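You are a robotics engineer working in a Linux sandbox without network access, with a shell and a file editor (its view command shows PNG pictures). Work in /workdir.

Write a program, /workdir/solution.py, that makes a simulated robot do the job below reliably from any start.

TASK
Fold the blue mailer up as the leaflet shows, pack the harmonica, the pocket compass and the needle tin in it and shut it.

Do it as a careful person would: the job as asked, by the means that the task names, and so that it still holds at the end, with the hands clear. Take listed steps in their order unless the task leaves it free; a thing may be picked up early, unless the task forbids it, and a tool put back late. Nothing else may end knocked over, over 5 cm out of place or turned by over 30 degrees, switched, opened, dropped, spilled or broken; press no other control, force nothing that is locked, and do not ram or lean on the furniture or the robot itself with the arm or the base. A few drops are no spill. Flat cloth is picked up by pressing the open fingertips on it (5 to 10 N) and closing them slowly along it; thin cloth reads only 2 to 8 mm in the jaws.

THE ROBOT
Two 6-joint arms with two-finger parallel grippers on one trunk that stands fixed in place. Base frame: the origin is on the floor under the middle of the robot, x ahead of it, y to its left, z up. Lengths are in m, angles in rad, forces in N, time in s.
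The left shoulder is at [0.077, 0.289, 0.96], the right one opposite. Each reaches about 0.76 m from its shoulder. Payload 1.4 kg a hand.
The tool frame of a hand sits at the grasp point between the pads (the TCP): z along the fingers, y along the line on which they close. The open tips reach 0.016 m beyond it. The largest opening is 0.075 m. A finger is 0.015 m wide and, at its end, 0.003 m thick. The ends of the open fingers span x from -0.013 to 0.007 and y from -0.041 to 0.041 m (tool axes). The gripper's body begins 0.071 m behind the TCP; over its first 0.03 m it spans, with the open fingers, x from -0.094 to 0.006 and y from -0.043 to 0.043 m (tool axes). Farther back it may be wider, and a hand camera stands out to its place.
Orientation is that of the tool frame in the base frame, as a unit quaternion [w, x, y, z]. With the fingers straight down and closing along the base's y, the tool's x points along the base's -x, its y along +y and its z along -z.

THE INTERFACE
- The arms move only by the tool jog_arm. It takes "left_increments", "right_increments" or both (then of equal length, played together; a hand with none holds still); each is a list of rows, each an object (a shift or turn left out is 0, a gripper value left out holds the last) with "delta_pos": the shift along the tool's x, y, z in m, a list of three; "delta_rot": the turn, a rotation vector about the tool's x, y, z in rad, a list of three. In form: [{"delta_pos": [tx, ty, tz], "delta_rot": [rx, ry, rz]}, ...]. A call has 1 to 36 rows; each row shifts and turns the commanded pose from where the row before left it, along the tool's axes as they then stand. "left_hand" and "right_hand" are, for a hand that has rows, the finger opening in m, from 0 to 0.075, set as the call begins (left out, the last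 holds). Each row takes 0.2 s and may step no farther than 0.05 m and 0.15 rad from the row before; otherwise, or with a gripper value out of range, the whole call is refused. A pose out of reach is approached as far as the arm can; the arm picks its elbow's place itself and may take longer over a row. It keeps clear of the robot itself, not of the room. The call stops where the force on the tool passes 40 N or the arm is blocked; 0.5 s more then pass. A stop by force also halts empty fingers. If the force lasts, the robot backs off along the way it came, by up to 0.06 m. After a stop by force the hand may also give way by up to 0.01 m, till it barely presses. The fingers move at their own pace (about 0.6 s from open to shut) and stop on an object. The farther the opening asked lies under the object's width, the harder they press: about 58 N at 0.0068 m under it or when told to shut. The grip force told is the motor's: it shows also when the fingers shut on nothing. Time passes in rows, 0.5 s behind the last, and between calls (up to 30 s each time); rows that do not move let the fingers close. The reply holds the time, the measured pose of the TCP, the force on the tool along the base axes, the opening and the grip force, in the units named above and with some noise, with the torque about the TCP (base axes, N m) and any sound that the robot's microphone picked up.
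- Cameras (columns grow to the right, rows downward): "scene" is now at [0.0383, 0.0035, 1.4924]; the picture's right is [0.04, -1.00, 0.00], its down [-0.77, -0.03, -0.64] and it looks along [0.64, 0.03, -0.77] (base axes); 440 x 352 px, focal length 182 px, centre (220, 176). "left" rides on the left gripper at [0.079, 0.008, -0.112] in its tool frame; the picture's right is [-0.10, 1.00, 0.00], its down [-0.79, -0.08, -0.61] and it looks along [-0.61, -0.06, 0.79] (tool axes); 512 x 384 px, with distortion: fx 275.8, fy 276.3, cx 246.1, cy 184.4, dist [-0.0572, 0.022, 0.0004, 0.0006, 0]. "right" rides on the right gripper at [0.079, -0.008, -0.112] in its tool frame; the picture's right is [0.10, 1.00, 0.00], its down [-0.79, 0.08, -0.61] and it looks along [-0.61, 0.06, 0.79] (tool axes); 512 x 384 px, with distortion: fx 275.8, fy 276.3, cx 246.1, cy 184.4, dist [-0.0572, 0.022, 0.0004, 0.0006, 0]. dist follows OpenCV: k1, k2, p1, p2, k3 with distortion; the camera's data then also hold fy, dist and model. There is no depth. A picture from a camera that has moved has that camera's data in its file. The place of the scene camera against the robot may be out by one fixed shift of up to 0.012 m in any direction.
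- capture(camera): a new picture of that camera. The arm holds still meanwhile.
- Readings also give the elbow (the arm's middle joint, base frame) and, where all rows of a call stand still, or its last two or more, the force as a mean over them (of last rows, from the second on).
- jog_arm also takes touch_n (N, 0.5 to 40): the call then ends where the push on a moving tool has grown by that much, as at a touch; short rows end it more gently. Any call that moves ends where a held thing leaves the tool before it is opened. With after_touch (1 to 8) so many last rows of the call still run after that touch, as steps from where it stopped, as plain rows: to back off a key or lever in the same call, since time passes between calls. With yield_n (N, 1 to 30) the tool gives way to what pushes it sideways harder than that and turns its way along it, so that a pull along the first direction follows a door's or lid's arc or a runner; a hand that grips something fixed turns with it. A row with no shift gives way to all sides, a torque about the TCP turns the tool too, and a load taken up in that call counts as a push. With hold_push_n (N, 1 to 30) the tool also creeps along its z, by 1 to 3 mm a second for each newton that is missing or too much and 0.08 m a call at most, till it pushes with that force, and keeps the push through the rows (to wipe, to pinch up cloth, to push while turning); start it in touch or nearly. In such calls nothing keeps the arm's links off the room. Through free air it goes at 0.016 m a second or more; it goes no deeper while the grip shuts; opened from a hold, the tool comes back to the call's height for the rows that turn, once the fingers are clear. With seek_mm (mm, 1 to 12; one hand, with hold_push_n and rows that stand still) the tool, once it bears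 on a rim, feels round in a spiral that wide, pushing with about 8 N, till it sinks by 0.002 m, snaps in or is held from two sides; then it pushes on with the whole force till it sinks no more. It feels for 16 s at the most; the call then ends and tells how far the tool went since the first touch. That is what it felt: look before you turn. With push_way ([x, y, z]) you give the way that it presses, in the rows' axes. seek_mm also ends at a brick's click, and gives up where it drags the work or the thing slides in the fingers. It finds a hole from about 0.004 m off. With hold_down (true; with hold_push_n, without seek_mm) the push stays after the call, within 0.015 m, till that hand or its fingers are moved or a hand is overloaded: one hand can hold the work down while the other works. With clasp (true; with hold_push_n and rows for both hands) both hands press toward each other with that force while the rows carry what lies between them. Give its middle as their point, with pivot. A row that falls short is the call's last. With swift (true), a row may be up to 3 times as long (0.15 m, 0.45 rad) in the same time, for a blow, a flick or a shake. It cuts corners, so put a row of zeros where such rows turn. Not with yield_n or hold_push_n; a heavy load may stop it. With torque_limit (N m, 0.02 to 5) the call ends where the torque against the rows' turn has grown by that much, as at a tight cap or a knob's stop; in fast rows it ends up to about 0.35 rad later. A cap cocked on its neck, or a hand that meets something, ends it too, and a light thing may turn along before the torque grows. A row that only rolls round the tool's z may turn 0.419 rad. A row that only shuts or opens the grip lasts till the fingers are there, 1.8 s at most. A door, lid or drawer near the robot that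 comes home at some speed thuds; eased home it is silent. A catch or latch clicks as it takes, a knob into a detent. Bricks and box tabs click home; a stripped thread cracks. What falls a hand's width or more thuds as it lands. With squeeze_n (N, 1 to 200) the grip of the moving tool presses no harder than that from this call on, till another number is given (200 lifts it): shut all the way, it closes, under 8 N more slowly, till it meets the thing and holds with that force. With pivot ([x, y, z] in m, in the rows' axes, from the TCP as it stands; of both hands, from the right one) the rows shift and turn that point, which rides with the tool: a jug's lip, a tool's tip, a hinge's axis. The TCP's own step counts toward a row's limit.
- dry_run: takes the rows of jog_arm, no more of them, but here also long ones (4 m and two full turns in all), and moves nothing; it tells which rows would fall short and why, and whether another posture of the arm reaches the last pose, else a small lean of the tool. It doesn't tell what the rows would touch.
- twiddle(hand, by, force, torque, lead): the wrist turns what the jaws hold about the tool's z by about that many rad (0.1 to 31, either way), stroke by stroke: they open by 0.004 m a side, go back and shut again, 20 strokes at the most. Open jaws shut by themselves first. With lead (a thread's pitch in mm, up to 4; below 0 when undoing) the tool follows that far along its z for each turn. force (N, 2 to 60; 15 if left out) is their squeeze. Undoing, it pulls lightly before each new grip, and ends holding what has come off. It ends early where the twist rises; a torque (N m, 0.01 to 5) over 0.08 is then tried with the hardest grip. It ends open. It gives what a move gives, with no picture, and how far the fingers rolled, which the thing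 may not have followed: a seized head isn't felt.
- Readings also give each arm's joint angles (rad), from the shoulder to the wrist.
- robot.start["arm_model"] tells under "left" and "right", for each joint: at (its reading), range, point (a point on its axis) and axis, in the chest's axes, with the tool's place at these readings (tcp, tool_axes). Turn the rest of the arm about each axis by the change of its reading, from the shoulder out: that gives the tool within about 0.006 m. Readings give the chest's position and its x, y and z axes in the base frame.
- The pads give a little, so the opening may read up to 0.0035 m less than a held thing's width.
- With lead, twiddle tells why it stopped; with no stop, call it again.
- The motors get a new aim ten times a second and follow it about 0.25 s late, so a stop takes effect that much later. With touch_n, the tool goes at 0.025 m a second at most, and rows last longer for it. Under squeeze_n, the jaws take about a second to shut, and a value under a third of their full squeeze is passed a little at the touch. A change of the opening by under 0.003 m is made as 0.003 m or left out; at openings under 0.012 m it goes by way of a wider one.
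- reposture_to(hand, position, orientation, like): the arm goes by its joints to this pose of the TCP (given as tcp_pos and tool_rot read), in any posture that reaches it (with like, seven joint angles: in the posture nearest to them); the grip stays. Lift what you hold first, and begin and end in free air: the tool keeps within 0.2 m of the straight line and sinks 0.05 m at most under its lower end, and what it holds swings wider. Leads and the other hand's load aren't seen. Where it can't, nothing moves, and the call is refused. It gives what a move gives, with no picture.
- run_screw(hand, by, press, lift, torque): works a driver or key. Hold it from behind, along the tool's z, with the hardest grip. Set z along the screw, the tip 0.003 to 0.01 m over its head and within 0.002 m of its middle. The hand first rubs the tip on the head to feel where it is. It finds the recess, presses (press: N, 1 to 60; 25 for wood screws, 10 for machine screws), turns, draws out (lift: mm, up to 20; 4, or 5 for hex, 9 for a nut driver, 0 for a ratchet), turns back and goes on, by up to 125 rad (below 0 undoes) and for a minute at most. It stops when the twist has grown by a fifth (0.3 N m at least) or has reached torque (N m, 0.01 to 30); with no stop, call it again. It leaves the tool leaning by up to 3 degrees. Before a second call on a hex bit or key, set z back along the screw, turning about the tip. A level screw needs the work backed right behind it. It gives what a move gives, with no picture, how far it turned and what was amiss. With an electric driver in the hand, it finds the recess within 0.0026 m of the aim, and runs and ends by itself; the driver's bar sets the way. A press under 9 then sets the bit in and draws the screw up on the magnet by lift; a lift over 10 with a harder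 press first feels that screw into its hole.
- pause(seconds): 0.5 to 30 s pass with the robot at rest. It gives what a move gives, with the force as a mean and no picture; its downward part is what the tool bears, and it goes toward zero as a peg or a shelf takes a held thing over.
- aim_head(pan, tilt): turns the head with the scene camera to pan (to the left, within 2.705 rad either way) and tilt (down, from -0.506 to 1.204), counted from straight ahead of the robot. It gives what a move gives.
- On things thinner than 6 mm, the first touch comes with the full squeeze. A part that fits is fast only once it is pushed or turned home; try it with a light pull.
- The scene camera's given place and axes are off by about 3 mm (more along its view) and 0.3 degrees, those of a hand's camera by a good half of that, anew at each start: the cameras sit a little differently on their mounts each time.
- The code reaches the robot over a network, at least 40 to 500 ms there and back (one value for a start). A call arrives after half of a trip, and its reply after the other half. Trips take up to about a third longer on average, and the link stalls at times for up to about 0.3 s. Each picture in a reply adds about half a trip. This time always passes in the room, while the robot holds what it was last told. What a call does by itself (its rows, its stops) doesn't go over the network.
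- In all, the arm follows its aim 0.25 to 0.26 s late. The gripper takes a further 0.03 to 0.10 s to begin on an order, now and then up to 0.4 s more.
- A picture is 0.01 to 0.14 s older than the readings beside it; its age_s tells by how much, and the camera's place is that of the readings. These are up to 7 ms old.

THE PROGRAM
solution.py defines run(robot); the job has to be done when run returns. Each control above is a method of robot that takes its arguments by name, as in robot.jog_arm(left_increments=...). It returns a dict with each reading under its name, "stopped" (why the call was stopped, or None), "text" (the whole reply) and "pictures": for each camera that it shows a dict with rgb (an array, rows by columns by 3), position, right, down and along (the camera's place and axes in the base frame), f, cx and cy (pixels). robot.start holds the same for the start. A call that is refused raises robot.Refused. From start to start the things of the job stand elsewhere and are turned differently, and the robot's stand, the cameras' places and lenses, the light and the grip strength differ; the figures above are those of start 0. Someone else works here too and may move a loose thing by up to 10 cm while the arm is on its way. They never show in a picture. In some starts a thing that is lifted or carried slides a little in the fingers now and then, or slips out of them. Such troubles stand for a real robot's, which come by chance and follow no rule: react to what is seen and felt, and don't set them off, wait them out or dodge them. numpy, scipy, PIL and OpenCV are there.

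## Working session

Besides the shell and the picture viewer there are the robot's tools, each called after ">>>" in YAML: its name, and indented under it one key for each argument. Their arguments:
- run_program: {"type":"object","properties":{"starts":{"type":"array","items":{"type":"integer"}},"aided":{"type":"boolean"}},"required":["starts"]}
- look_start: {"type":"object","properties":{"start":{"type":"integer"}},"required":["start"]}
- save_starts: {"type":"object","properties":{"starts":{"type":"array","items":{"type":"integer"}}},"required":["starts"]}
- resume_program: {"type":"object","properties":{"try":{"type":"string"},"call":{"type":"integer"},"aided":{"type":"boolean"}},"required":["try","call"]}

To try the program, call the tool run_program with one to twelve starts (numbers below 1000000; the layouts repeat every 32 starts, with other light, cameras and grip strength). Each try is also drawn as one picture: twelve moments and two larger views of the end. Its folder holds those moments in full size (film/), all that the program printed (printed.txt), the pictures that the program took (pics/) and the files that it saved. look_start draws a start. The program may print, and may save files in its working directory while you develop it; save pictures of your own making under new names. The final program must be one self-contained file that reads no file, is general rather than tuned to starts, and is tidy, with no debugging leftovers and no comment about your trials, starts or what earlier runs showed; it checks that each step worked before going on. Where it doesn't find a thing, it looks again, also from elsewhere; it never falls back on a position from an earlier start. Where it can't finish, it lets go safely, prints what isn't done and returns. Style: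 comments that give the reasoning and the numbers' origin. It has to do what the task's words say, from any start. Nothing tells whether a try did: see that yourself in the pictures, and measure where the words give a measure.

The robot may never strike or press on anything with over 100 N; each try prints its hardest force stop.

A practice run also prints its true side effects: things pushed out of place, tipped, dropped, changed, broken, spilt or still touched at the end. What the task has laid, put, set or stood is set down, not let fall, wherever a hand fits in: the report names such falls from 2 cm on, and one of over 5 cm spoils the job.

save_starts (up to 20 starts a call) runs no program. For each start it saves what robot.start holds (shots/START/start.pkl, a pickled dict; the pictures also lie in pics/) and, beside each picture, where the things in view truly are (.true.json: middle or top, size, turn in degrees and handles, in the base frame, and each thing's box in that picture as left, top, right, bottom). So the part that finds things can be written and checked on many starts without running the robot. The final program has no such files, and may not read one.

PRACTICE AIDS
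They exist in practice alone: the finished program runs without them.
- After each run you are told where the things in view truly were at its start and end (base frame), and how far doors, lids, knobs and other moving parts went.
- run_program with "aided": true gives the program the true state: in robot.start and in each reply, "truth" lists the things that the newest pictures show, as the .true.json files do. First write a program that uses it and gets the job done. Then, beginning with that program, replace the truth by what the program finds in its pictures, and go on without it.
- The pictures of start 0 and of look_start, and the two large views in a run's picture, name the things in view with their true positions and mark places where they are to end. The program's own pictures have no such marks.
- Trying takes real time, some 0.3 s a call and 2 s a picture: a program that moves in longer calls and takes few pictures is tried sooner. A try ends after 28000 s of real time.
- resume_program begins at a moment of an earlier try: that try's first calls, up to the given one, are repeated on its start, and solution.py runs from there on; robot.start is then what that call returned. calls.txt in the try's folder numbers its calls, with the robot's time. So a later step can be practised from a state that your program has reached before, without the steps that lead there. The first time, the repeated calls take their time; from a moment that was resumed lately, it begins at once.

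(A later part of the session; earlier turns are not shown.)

View /workdir/v/b.png

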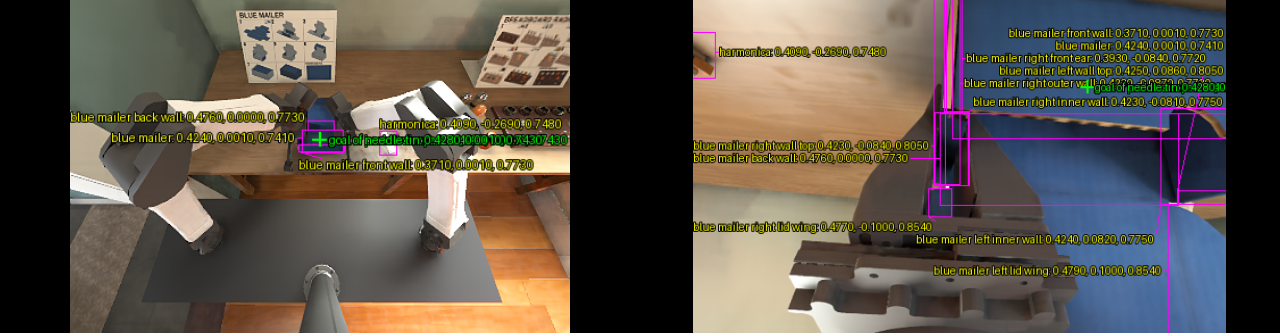

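```bash
cd /workdir && ls && ls dev && wc -l dev/*.py && cat mk.sh && cat dev/a_base.py
```

```text
__pycache__
cal1.py
cal2.py
cal3.py
cal4.py
dev
flat1.py
flat2.py
fm.sh
geo.py
kin.py
kp.py
last.sh
lib.py
mk.sh
mont.py
off.py
old
p1.py
p2.py
p3.py
pics
plan.py
rect.py
runs
shots
solution.py
start0
t1.py
tab.py
top.py
v
a_base.py
b_arm.py
c_box.py
d_see.py
e1.py
e10.py
e11.py
e12.py
e13.py
e14.py
e15.py
e16.py
e2.py
e3.py
e4.py
e5.py
e6.py
e7.py
e8.py
e9.py
log.py
m_job.py
x_util.py
  131 dev/a_base.py
  267 dev/b_arm.py
   99 dev/c_box.py
  264 dev/d_see.py
   18 dev/e1.py
   15 dev/e10.py
   15 dev/e11.py
   14 dev/e12.py
   10 dev/e13.py
   17 dev/e14.py
   20 dev/e15.py
   10 dev/e16.py
    7 dev/e2.py
   13 dev/e3.py
   29 dev/e4.py
   25 dev/e5.py
   28 dev/e6.py
   11 dev/e7.py
   13 dev/e8.py
   15 dev/e9.py
   54 dev/log.py
  412 dev/m_job.py
   53 dev/x_util.py
 1540 total
#!/bin/bash
# usage: mk.sh experiment [state file]
cd /workdir; (cat dev/[a-w]_*.py dev/x_util.py dev/$1.py; echo "RESUME = '$(cat ${2:-/dev/null})'"; cat dev/log.py) > solution.py; python3 -m py_compile solution.py; [ -n "$2" ] && echo "resume $(dirname $2) call $(cut -d' ' -f1 $2)"
import copy
import re

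import numpy as np
import cv2
from scipy.ndimage import map_coordinates
from scipy.spatial.transform import Rotation

MM = 0.001
DEG = np.pi / 180
UP = np.array([0.0, 0.0, 1.0])
DOWN = np.diag([-1.0, 1.0, -1.0])   # fingers down, the hand's camera toward the robot
TABLE = 0.74


class Trouble(Exception):
    """A step has failed in a way that the program can't mend."""


def turn(axis, angle):
    """Rotation matrix about a unit axis (Rodrigues)."""
    x, y, z = axis
    k = np.array([[0, -z, y], [z, 0, -x], [-y, x, 0]])
    return np.eye(3) + np.sin(angle) * k + (1 - np.cos(angle)) * k @ k


def rot_x(deg):
    return turn((1, 0, 0), deg * DEG)


def rot_y(deg):
    return turn((0, 1, 0), deg * DEG)


def rot_z(deg):
    return turn((0, 0, 1), deg * DEG)


def rot_of(vec):
    angle = np.linalg.norm(vec)
    return turn(vec / angle, angle) if angle > 1e-12 else np.eye(3)


def vec_of(rot):
    if np.trace(rot) > 2.9999:
        return np.array([rot[2, 1] - rot[1, 2], rot[0, 2] - rot[2, 0], rot[1, 0] - rot[0, 1]]) / 2
    return cv2.Rodrigues(np.ascontiguousarray(rot))[0].ravel()


def rot_of_quat(q):
    return Rotation.from_quat([q[1], q[2], q[3], q[0]]).as_matrix()


def unit(v):
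    v = np.asarray(v, float)
    return v / np.linalg.norm(v, axis=-1, keepdims=True)


def six(v):
    return np.r_[v, np.zeros(6 - len(v))]


def wrap(deg):
    return (deg + 180) % 360 - 180


def cross(a, b):
    return a[..., [1, 2, 0]] * b[..., [2, 0, 1]] - a[..., [2, 0, 1]] * b[..., [1, 2, 0]]


class Chain:
    """Kinematics of one arm from robot.start['arm_model']."""
    MOVING = [0, 1, 3, 4, 5, 6]   # the third of the seven listed joints has no range

    def __init__(self, start, hand):
        model = start['arm_model'][hand]
        chest = np.array(start['chest position'])
        self.at = np.array(model['at'])[self.MOVING]
        self.low, self.high = np.array(model['range'])[self.MOVING].T
        self.point = np.array(model['point'])[self.MOVING] + chest
        self.axis = unit(np.array(model['axis'])[self.MOVING])
        self.tcp = np.array(model['tcp']) + chest
        self.rot = Rotation.from_matrix(np.array(model['tool_axes']).T).as_matrix()

    def corrected(self, error):
        """The same arm with its joints' zeros off by error[:6], its foot shifted by error[6:9] and tilted by the rest."""
        twin, tilt, foot = copy.copy(self), rot_of(error[9:]), self.point[0]
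        twin.at = self.at - error[:6]
        twin.point, twin.tcp = ((p - foot) @ tilt.T + foot + error[6:9] for p in (self.point, self.tcp))
        twin.axis, twin.rot = self.axis @ tilt.T, tilt @ self.rot
        return twin

    def links(self, q):
        rot, shift, points, axes = np.eye(3), np.zeros(3), [], []
        for point, axis, angle in zip(self.point, self.axis, q - self.at):
            points.append(rot @ point + shift)
            axes.append(rot @ axis)
            step = turn(axis, angle)
            shift = shift + rot @ (point - step @ point)
            rot = rot @ step
        return rot @ self.tcp + shift, rot @ self.rot, np.array(points), np.array(axes)

    def pose(self, q):
        return self.links(q)[:2]

    def jacobian(self, q, tip=np.zeros(3)):
        """How a point of the tool shifts, and the tool turns, with each joint."""
        pos, rot, points, axes = self.links(q)
        return np.vstack([cross(axes, pos + rot @ tip - points).T, axes.T])

    def solve(self, pos, rot, q, margin=0.0, rounds=30):
        """Joint angles for a pose, from q on, and the miss in m (a turn counts 0.2 m a rad)."""
        for _ in range(rounds):
            p, r, points, axes = self.links(q)
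            miss = np.r_[pos - p, 0.2 * vec_of(rot @ r.T)]
            if np.linalg.norm(miss) < 5e-5:
                break
            jac = np.vstack([cross(axes, p - points).T, 0.2 * axes.T])
            step = np.linalg.solve(jac.T @ jac + 5e-5 * np.eye(6), jac.T @ miss)
            step *= min(1.0, 0.5 / np.abs(step).max())
            q = np.clip(q + step, self.low + margin, self.high - margin)
        return q, np.linalg.norm(miss)

    def posture(self, pos, rot, margin=0.0):
        """As solve, but from scratch: elbow up, the arm turned toward where the wrist has to be."""
        wrist = pos + rot @ np.array([-0.044, 0.0, -0.166]) - self.point[0]
        q = np.array([np.arctan2(wrist[1], wrist[0]) * self.axis[0, 2], 0.6, 1.7, 0.7, np.pi / 2, 0.0])
        _, r, _, axes = self.links(q)
        spin = vec_of(rot @ r.T)
        q[5] = np.clip(spin @ axes[5], self.low[5], self.high[5])
        return self.solve(pos, rot, q, margin)
```

```bash
cd /workdir && cat dev/b_arm.py dev/c_box.py
```

```text
def hand_balls(opening, side):
    """The hand as balls (x, y, z, radius in m, tool axes): fingers, slide, motors, camera on its rod."""
    balls = []
    for y in (-1, 1):
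        for x, z, r in ((1, 11, 3), (-2, 2, 5), (-12, -6, 4), (-2, -12, 7), (-24, -17, 6), (-4, -28, 9), (-20, -32, 9),
                        (-38, -33, 8), (-5, -48, 11), (-28, -50, 11), (-50, -50, 11), (-70, -54, 11), (-85, -58, 10)):
            balls.append((x, y * (opening / MM / 2 + r * 0.9), z, r))
        balls += [(x, 32 * y, -76, 15) for x in (-16, -44, -72)]
    balls += [(-12, 0, -76, 16), (-76, 0, -76, 16)] + [(-44, 0, z, 32) for z in (-95, -125, -155, -185)]
    balls += [(x, 6 * side, -122, 8) for x in (0, 20, 40, 60)] + [(89, 9 * side, -125, 23)]
    return np.array(balls) * MM


def room_between(a, b):
    return (np.linalg.norm(a[:, None, :3] - b[None, :, :3], axis=2) - a[:, None, 3] - b[None, :, 3]).min()


class Arm:
    """One arm: what it reads, what it was told, and how both differ from where it truly is."""
    STIFFNESS = np.array([80.0, 80.0, 80.0, 10.0, 10.0, 10.0])      # N m / rad
    FRICTION = np.array([0.25, 1.25, 0.7, 0.6, 0.6, 0.55]) * DEG
    PLAY = np.array([0.13, 0.05, 0.0, 0.02, 0.05, 0.08]) * DEG

    def __init__(self, start, hand):
        self.hand = hand
        self.side = 1 if hand == 'left' else -1
        self.nominal = Chain(start, hand)
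        self.correct(np.zeros(12))
        self.q_told = np.array(start[hand + '_joint angles'])[Chain.MOVING]
        self.read(start)
        self.band = np.array([-self.FRICTION, self.FRICTION])
        self.opening = self.gap
        self.anchor()
        self.relax()

    def correct(self, error):
        self.error, self.chain = error, self.nominal.corrected(error)

    def angles(self, pos, rot, near):
        """The links' angles from a pose as read: each trails its motor by the gear's play."""
        q = self.nominal.solve(pos, rot, near, rounds=4)[0]
        return q - self.PLAY * np.tanh((self.q_told - q) / (0.1 * DEG))

    def read(self, reply):
        q = np.array(reply[self.hand + '_joint angles'])[Chain.MOVING]
        self.read_pos = np.array(reply[self.hand + '_tcp_pos'])
        self.read_rot = rot_of_quat(reply[self.hand + '_tool_rot'])
        self.q = self.angles(self.read_pos, self.read_rot, q)
        self.gap = reply[self.hand + '_finger_gap']
        self.force = np.array(reply[self.hand + '_ft_force'])
        self.grip = reply[self.hand + '_gripper_force']

    def anchor(self):
        """At the start and after a stop, the commanded pose is the measured one."""
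        self.told = self.read_pos.copy(), self.read_rot.copy()
        self.q_told = self.q.copy()

    def relax(self):
        """Aim at where the arm is, and push no more."""
        self.q_aim = self.q.copy()
        self.lead = np.zeros(6)
        self.push = np.zeros(6)
        self.tip = np.zeros(3)

    def pose(self, q=None, tip=np.zeros(3)):
        pos, rot = self.chain.pose(self.q if q is None else q)
        return pos + rot @ tip, rot

    def lag(self):
        """Shift and turn that would take the working point from where it is to where it is aimed."""
        (pos, rot), (aim_pos, aim_rot) = self.pose(tip=self.tip), self.pose(self.q_aim, self.tip)
        return np.r_[aim_pos - pos, vec_of(aim_rot @ rot.T)]

    def lacking(self, *ways):
        """The further push along these ways (unit shifts or turns) that would make up the lag along them."""
        ways = np.array([np.r_[way, np.zeros(6 - len(way))] for way in ways])
        jac = ways @ self.chain.jacobian(self.q, self.tip)
        return np.linalg.solve(jac / self.STIFFNESS @ jac.T, ways @ self.lag())

    def balls(self, q=None, opening=None):
        """The hand, wrist and forearm as balls in the base frame."""
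        pos, rot, points, _ = self.chain.links(self.q_aim if q is None else q)
        hand = hand_balls(self.opening if opening is None else opening, self.side)
        hand[:, :3] = hand[:, :3] @ rot.T + pos
        links = [np.r_[points[4], 0.036], np.r_[points[3], 0.042]]
        links += [np.r_[points[3] + s * (points[2] - points[3]), 0.045] for s in (0.25, 0.5)]
        return np.vstack([hand, links])

    def posture(self, pos, rot, tip=np.zeros(3), near=None):
        """Joint readings that put a point of the tool at a true pose."""
        tcp = pos - rot @ tip
        q, miss = self.chain.posture(tcp, rot) if near is None else self.chain.solve(tcp, rot, near)
        if miss > 2 * MM:
            raise Trouble('the %s hand cannot reach %s (%.0f mm)' % (self.hand, np.round(pos, 3), miss / MM))
        return q

    def learn(self, before):
        """A joint that has just slid in free air rests at the edge of its friction: note how far that lags."""
        moved, lag = self.q - before, self.wanted() - self.q
        for j in np.nonzero(np.abs(moved) > 0.12 * DEG)[0]:
            self.band[int(moved[j] > 0), j] = lag[j]
        half = np.clip((self.band[1] - self.band[0]) / 2, 0.5 * self.FRICTION, 2 * self.FRICTION)
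        self.band = self.band.mean(0) + np.array([-half, half])

    def wanted(self):
        torque = self.chain.jacobian(self.q_aim, self.tip).T @ self.push
        return np.clip(self.q_aim + self.lead + torque / self.STIFFNESS, self.chain.low + 0.01, self.chain.high - 0.01)

    def row(self):
        self.q_told = self.wanted()
        pos, rot = self.nominal.pose(self.q_told)
        old_pos, old_rot = self.told
        shift, spin = old_rot.T @ (pos - old_pos), vec_of(old_rot.T @ rot)
        part = min(1.0, 0.049 / max(np.linalg.norm(shift), 1e-9), 0.148 / max(np.linalg.norm(spin), 1e-9))
        shift, spin = shift * part, spin * part
        self.told = old_pos + old_rot @ shift, old_rot @ rot_of(spin)
        return {'delta_pos': shift.tolist(), 'delta_rot': spin.tolist()}

    def step(self, q, push, tip):
        self.lead = np.clip(self.lead + 6 * (q - self.q_aim), *self.band)
        self.q_aim, self.push, self.tip = q, push, tip
        return self.row()


class Way:
    """A path for a point of the tool (mm, tool axes), with the push (N, N m) that it is to exert on the way."""

    def __init__(self, arm, tip=(0, 0, 0), speed=0.03):
        self.arm, self.speed = arm, speed
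        self.tip = np.array(tip) * MM
        self.q, self.push = arm.q_aim, arm.push
        self.pos, self.rot = arm.pose(self.q, self.tip)
        self.steps = []

    def to(self, pos=None, rot=None, push=None, speed=None, rows=1):
        pos = self.pos if pos is None else np.asarray(pos, float)
        rot = self.rot if rot is None else rot
        push = self.push if push is None else np.r_[push, np.zeros(6 - len(push))]
        speed = speed or self.speed
        spin = vec_of(self.rot.T @ rot)
        n = int(np.ceil(max(rows, np.linalg.norm(pos - self.pos) / speed, np.linalg.norm(spin) / min(0.11, 10 * speed))))
        for s in np.arange(1, n + 1) / n:
            self.q = self.arm.posture(self.pos + s * (pos - self.pos), self.rot @ rot_of(s * spin), self.tip, self.q)
            self.steps.append((self.q, self.push + s * (push - self.push), self.tip))
        self.pos, self.rot, self.push = pos, rot, push
        return self

    def stay(self, rows):
        self.steps += [(self.q, self.push, self.tip)] * rows
        return self

    def by(self, shift, **more):
        return self.to(self.pos + shift, **more)

    def swing(self, pos, rot):
        """Through free air by the joints, which can't run into a joint's limit on the way."""
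        q = self.arm.posture(pos, rot, self.tip)
        poses = [self.arm.pose(self.q + s * (q - self.q)) for s in np.linspace(0, 1, 7)]
        pace = max(max(np.linalg.norm(b[0] - a[0]) / 0.035, np.linalg.norm(vec_of(a[1].T @ b[1])) / 0.115)
                   for a, b in zip(poses, poses[1:]))
        n = int(np.ceil(6 * pace + 1e-6))
        self.push = np.zeros(6)
        self.steps += [(self.q + s * (q - self.q), self.push, self.tip) for s in np.arange(1, n + 1) / n]
        self.q, self.pos, self.rot = q, np.asarray(pos, float), rot
        return self


class Body:
    def __init__(self, robot):
        self.robot = robot
        self.left, self.right = self.arms = Arm(robot.start, 'left'), Arm(robot.start, 'right')
        self.heard = ''

    def other(self, arm):
        return self.right if arm is self.left else self.left

    def send(self, rows, openings=None, **options):
        args = {arm.hand + '_increments': r for arm, r in rows.items()}
        for arm, opening in (openings or {}).items():
            args[arm.hand + '_hand'] = arm.opening = float(opening)
        reply = self.reply = self.robot.jog_arm(**args, **options)
        for arm in self.arms:
            arm.read(reply)
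        self.heard += ' '.join(re.findall(r'heard: .*', reply['text']))
        for line in reply['text'].split('\n'):
            if not line.startswith(('t:', 'left_', 'right_', 'chest', 'head', 'left joints', 'right joints', 'stops so far')):
                print('   >>', reply['t'], line)
        for arm in rows:
            off = np.linalg.norm(arm.told[0] - arm.read_pos) / MM, np.linalg.norm(vec_of(arm.told[1].T @ arm.read_rot)) / DEG
            if off[0] > 150 or off[1] > 22:
                print('   .. %s ahead %.0f mm %.0f deg' % (arm.hand, *off), np.round((arm.q_told - arm.q) / DEG))
        if 'out of reach' in reply['text']:
            raise Trouble('a row fell short')
        if reply['stopped']:
            for arm in self.arms:
                arm.anchor()
        return reply['stopped']

    def follow(self, *ways, openings=None, **options):
        """Play the ways together. One stop may be a mere jolt in the force reading: both arms then take up their
        aims again. A second one means that something is in the way."""
        count, first, jolts = max(len(way.steps) for way in ways), 0, 0
        while first < count:
            rows, least = {way.arm: [] for way in ways}, 1.0
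            for i in range(first, min(first + 36, count)):
                for way in ways:
                    rows[way.arm].append(way.arm.step(*way.steps[min(i, len(way.steps) - 1)]))
                least = min(least, room_between(self.left.balls(), self.right.balls()))
            if least < 0.015:
                print('   !! hands near: %.0f mm' % (least / MM))
            if least < 0:
                raise Trouble('the hands would meet')
            stopped = self.send(rows, openings, **options)
            if not stopped:
                first, openings = first + 36, None
                continue
            jolts += 1
            if jolts > 1:
                for arm in self.arms:
                    arm.relax()
                raise Trouble(stopped)
            row = re.search(r'row (\d+)', stopped)
            first = min(count - 1, first + max(0, int(row.group(1)) - 2 if row else 0))
            for way in ways:
                way.arm.q_aim, way.arm.push, way.arm.tip = way.steps[min(first, len(way.steps) - 1)]
            self.send({arm: [arm.row() for _ in range(5)] for arm in self.arms})

    def rest(self, *arms, rows=1, opening=None, **options):
        ways = [Way(arm, arm.tip / MM).stay(rows) for arm in arms]
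        self.follow(*ways, openings=None if opening is None else dict.fromkeys(arms, opening), **options)

    def catch_up(self, arm, *ways, within=0.8 * MM, rounds=8, gain=0.8, most=14.0):
        """In contact: push on along these ways until the working point is where it was aimed."""
        ways = [np.r_[way, np.zeros(6 - len(way))] for way in ways]
        for _ in range(rounds):
            if np.abs(np.array(ways) @ (arm.lag() * [1, 1, 1, 0.1, 0.1, 0.1])).max() < within:
                return True
            arm.push = arm.push + gain * arm.lacking(*ways) @ ways
            if np.abs(np.array(ways) @ arm.push).max() > most:
                break
            self.rest(arm, rows=2)
        return False

    def settle(self, *arms, within=1.0 * MM, rounds=4):
        """In free air: nudge each joint across its friction until the hand is where it was aimed."""
        self.rest(*arms)
        for _ in range(rounds):
            before = {}
            for arm in arms:
                lag = arm.lag()
                if np.linalg.norm(lag[:3]) < within and np.linalg.norm(lag[3:]) < 1.2 * DEG:
                    continue
                miss, behind = arm.q_aim - arm.q, arm.wanted() - arm.q
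                lever = np.linalg.norm(arm.chain.jacobian(arm.q, arm.tip)[:3], axis=0) + 0.03
                for j in np.nonzero(np.abs(miss) * lever > 0.4 * within)[0]:
                    way = int(miss[j] > 0)
                    if (behind[j] - arm.band[way, j]) * miss[j] > 0:
                        arm.band[way, j] = behind[j]
                    arm.lead[j] = arm.band[way, j]
                before[arm] = arm.q
            if not before:
                break
            self.rest(*before, rows=2)
            for arm, q in before.items():
                arm.learn(q)


CARD = 3.0   # mm; the creases lie in the middle of this thickness


class Panel:
    """A piece of the blank as it lies flat (mm): its crease, the way from there outward, and its outline.

    The outline starts and ends on the crease. u runs from the front wall to the lid, v to the left, w up."""

    def __init__(self, name, parent, outward, outline):
        self.name, self.parent = name, parent
        self.outline = np.c_[np.array(outline, float), np.zeros(len(outline))]
        self.outward = np.array([*outward, 0.0])
        self.axis = cross(self.outward, UP)
        self.hinge = (self.outline[0] + self.outline[-1]) / 2 + UP * CARD / 2


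def blank_panels():
    def both_halves(half, mirror):
        return half + [(u * mirror[0], v * mirror[1]) for u, v in half[::-1]]

    def across_v(half):
        return both_halves(half, (1, -1))

    def across_u(half, side):
        return both_halves([(u, v * side) for u, v in half], (-1, 1))

    panels = [
        Panel('floor', None, (1, 0), across_v([(-51.5, 88.3), (51.5, 88.3)])),
        Panel('front wall', 'floor', (-1, 0), across_v([(-51.5, 85), (-114.3, 85), (-114.3, 11), (-105, 5)])),
        Panel('back wall', 'floor', (1, 0), across_v([(51.5, 85), (114.4, 85)])),
        Panel('lid', 'back wall', (1, 0), across_v([(114.4, 77), (214.1, 77)])),
        Panel('tuck flap', 'lid', (1, 0),
              across_v([(214.1, 72.4), (250.9, 72.4), (259.8, 69.9), (266.8, 63.9), (271.2, 54.5)]))]
    ear = [(54.5, 85), (54.5, 129), (57.5, 132.4), (96.7, 132.5), (111, 107.7), (112.5, 85)]
    wing = [(116.5, 77), (117, 85), (124.7, 98.6), (135.3, 111.5), (148.6, 123.2), (160.7, 131.3), (189, 130.8), (207.9, 77)]
    for hand, side in (('left', 1), ('right', -1)):
        out = (0, side)
        panels += [
            Panel(hand + ' front ear', 'front wall', out, [(-u, v * side) for u, v in ear]),
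            Panel(hand + ' back ear', 'back wall', out, [(u, v * side) for u, v in ear]),
            Panel(hand + ' outer wall', 'floor', out, across_u([(52.7, 88.3), (52.7, 151.3)], side)),
            Panel(hand + ' wall top', hand + ' outer wall', out, across_u([(48.8, 151.3), (48.8, 158.1)], side)),
            Panel(hand + ' inner wall', hand + ' wall top', out, across_u([(48.8, 158.1), (45.7, 219.6)], side)),
            Panel(hand + ' lid wing', 'lid', out, [(u, v * side) for u, v in wing])]
    return {panel.name: panel for panel in panels}


PANELS = blank_panels()
CREASES = list(PANELS)[1:]


def carries(crease, name):
    """Whether a panel moves when this crease folds."""
    return name is not None and (name == crease or carries(crease, PANELS[name].parent))


class Mailer:
    """Where the mailer's floor lies (m, degrees) and how far each crease is folded (degrees)."""

    def __init__(self, x, y, yaw, folds=None):
        self.x, self.y, self.yaw = x, y, yaw
        self.folds = dict.fromkeys(CREASES, 0.0)
        self.folds.update(folds or {})

    def folded(self, folds):
        return Mailer(self.x, self.y, self.yaw, {**self.folds, **folds})

    def frame(self, name='floor'):
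        """Turn and shift that take a panel from the flat drawing (in m) to the base frame."""
        panel = PANELS[name]
        if panel.parent is None:
            return rot_z(self.yaw), np.array([self.x, self.y, TABLE])
        rot, shift = self.frame(panel.parent)
        fold = turn(panel.axis, self.folds[name] * DEG)
        return rot @ fold, shift + rot @ (panel.hinge - fold @ panel.hinge) * MM

    def point(self, flat, name='floor'):
        rot, shift = self.frame(name)
        return np.asarray(flat, float) * MM @ rot.T + shift

    def way(self, flat, name='floor'):
        return np.asarray(flat, float) @ self.frame(name)[0].T

    def local(self, point, name='floor'):
        rot, shift = self.frame(name)
        return (point - shift) @ rot / MM

    def room(self, balls, names=PANELS):
        """The least gap (m) between these balls and each of the panels."""
        gaps = {}
        for name in names:
            local = self.local(balls[:, :3], name)
            outline = PANELS[name].outline[:, :2].astype(np.float32)
            beside = np.array([max(0.0, -cv2.pointPolygonTest(outline, (u, v), True)) for u, v, _ in local])
            above = np.maximum(np.abs(local[:, 2] - CARD / 2) - CARD / 2, 0)
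            gaps[name] = (np.hypot(beside, above) * MM - balls[:, 3]).min()
        return gaps
```

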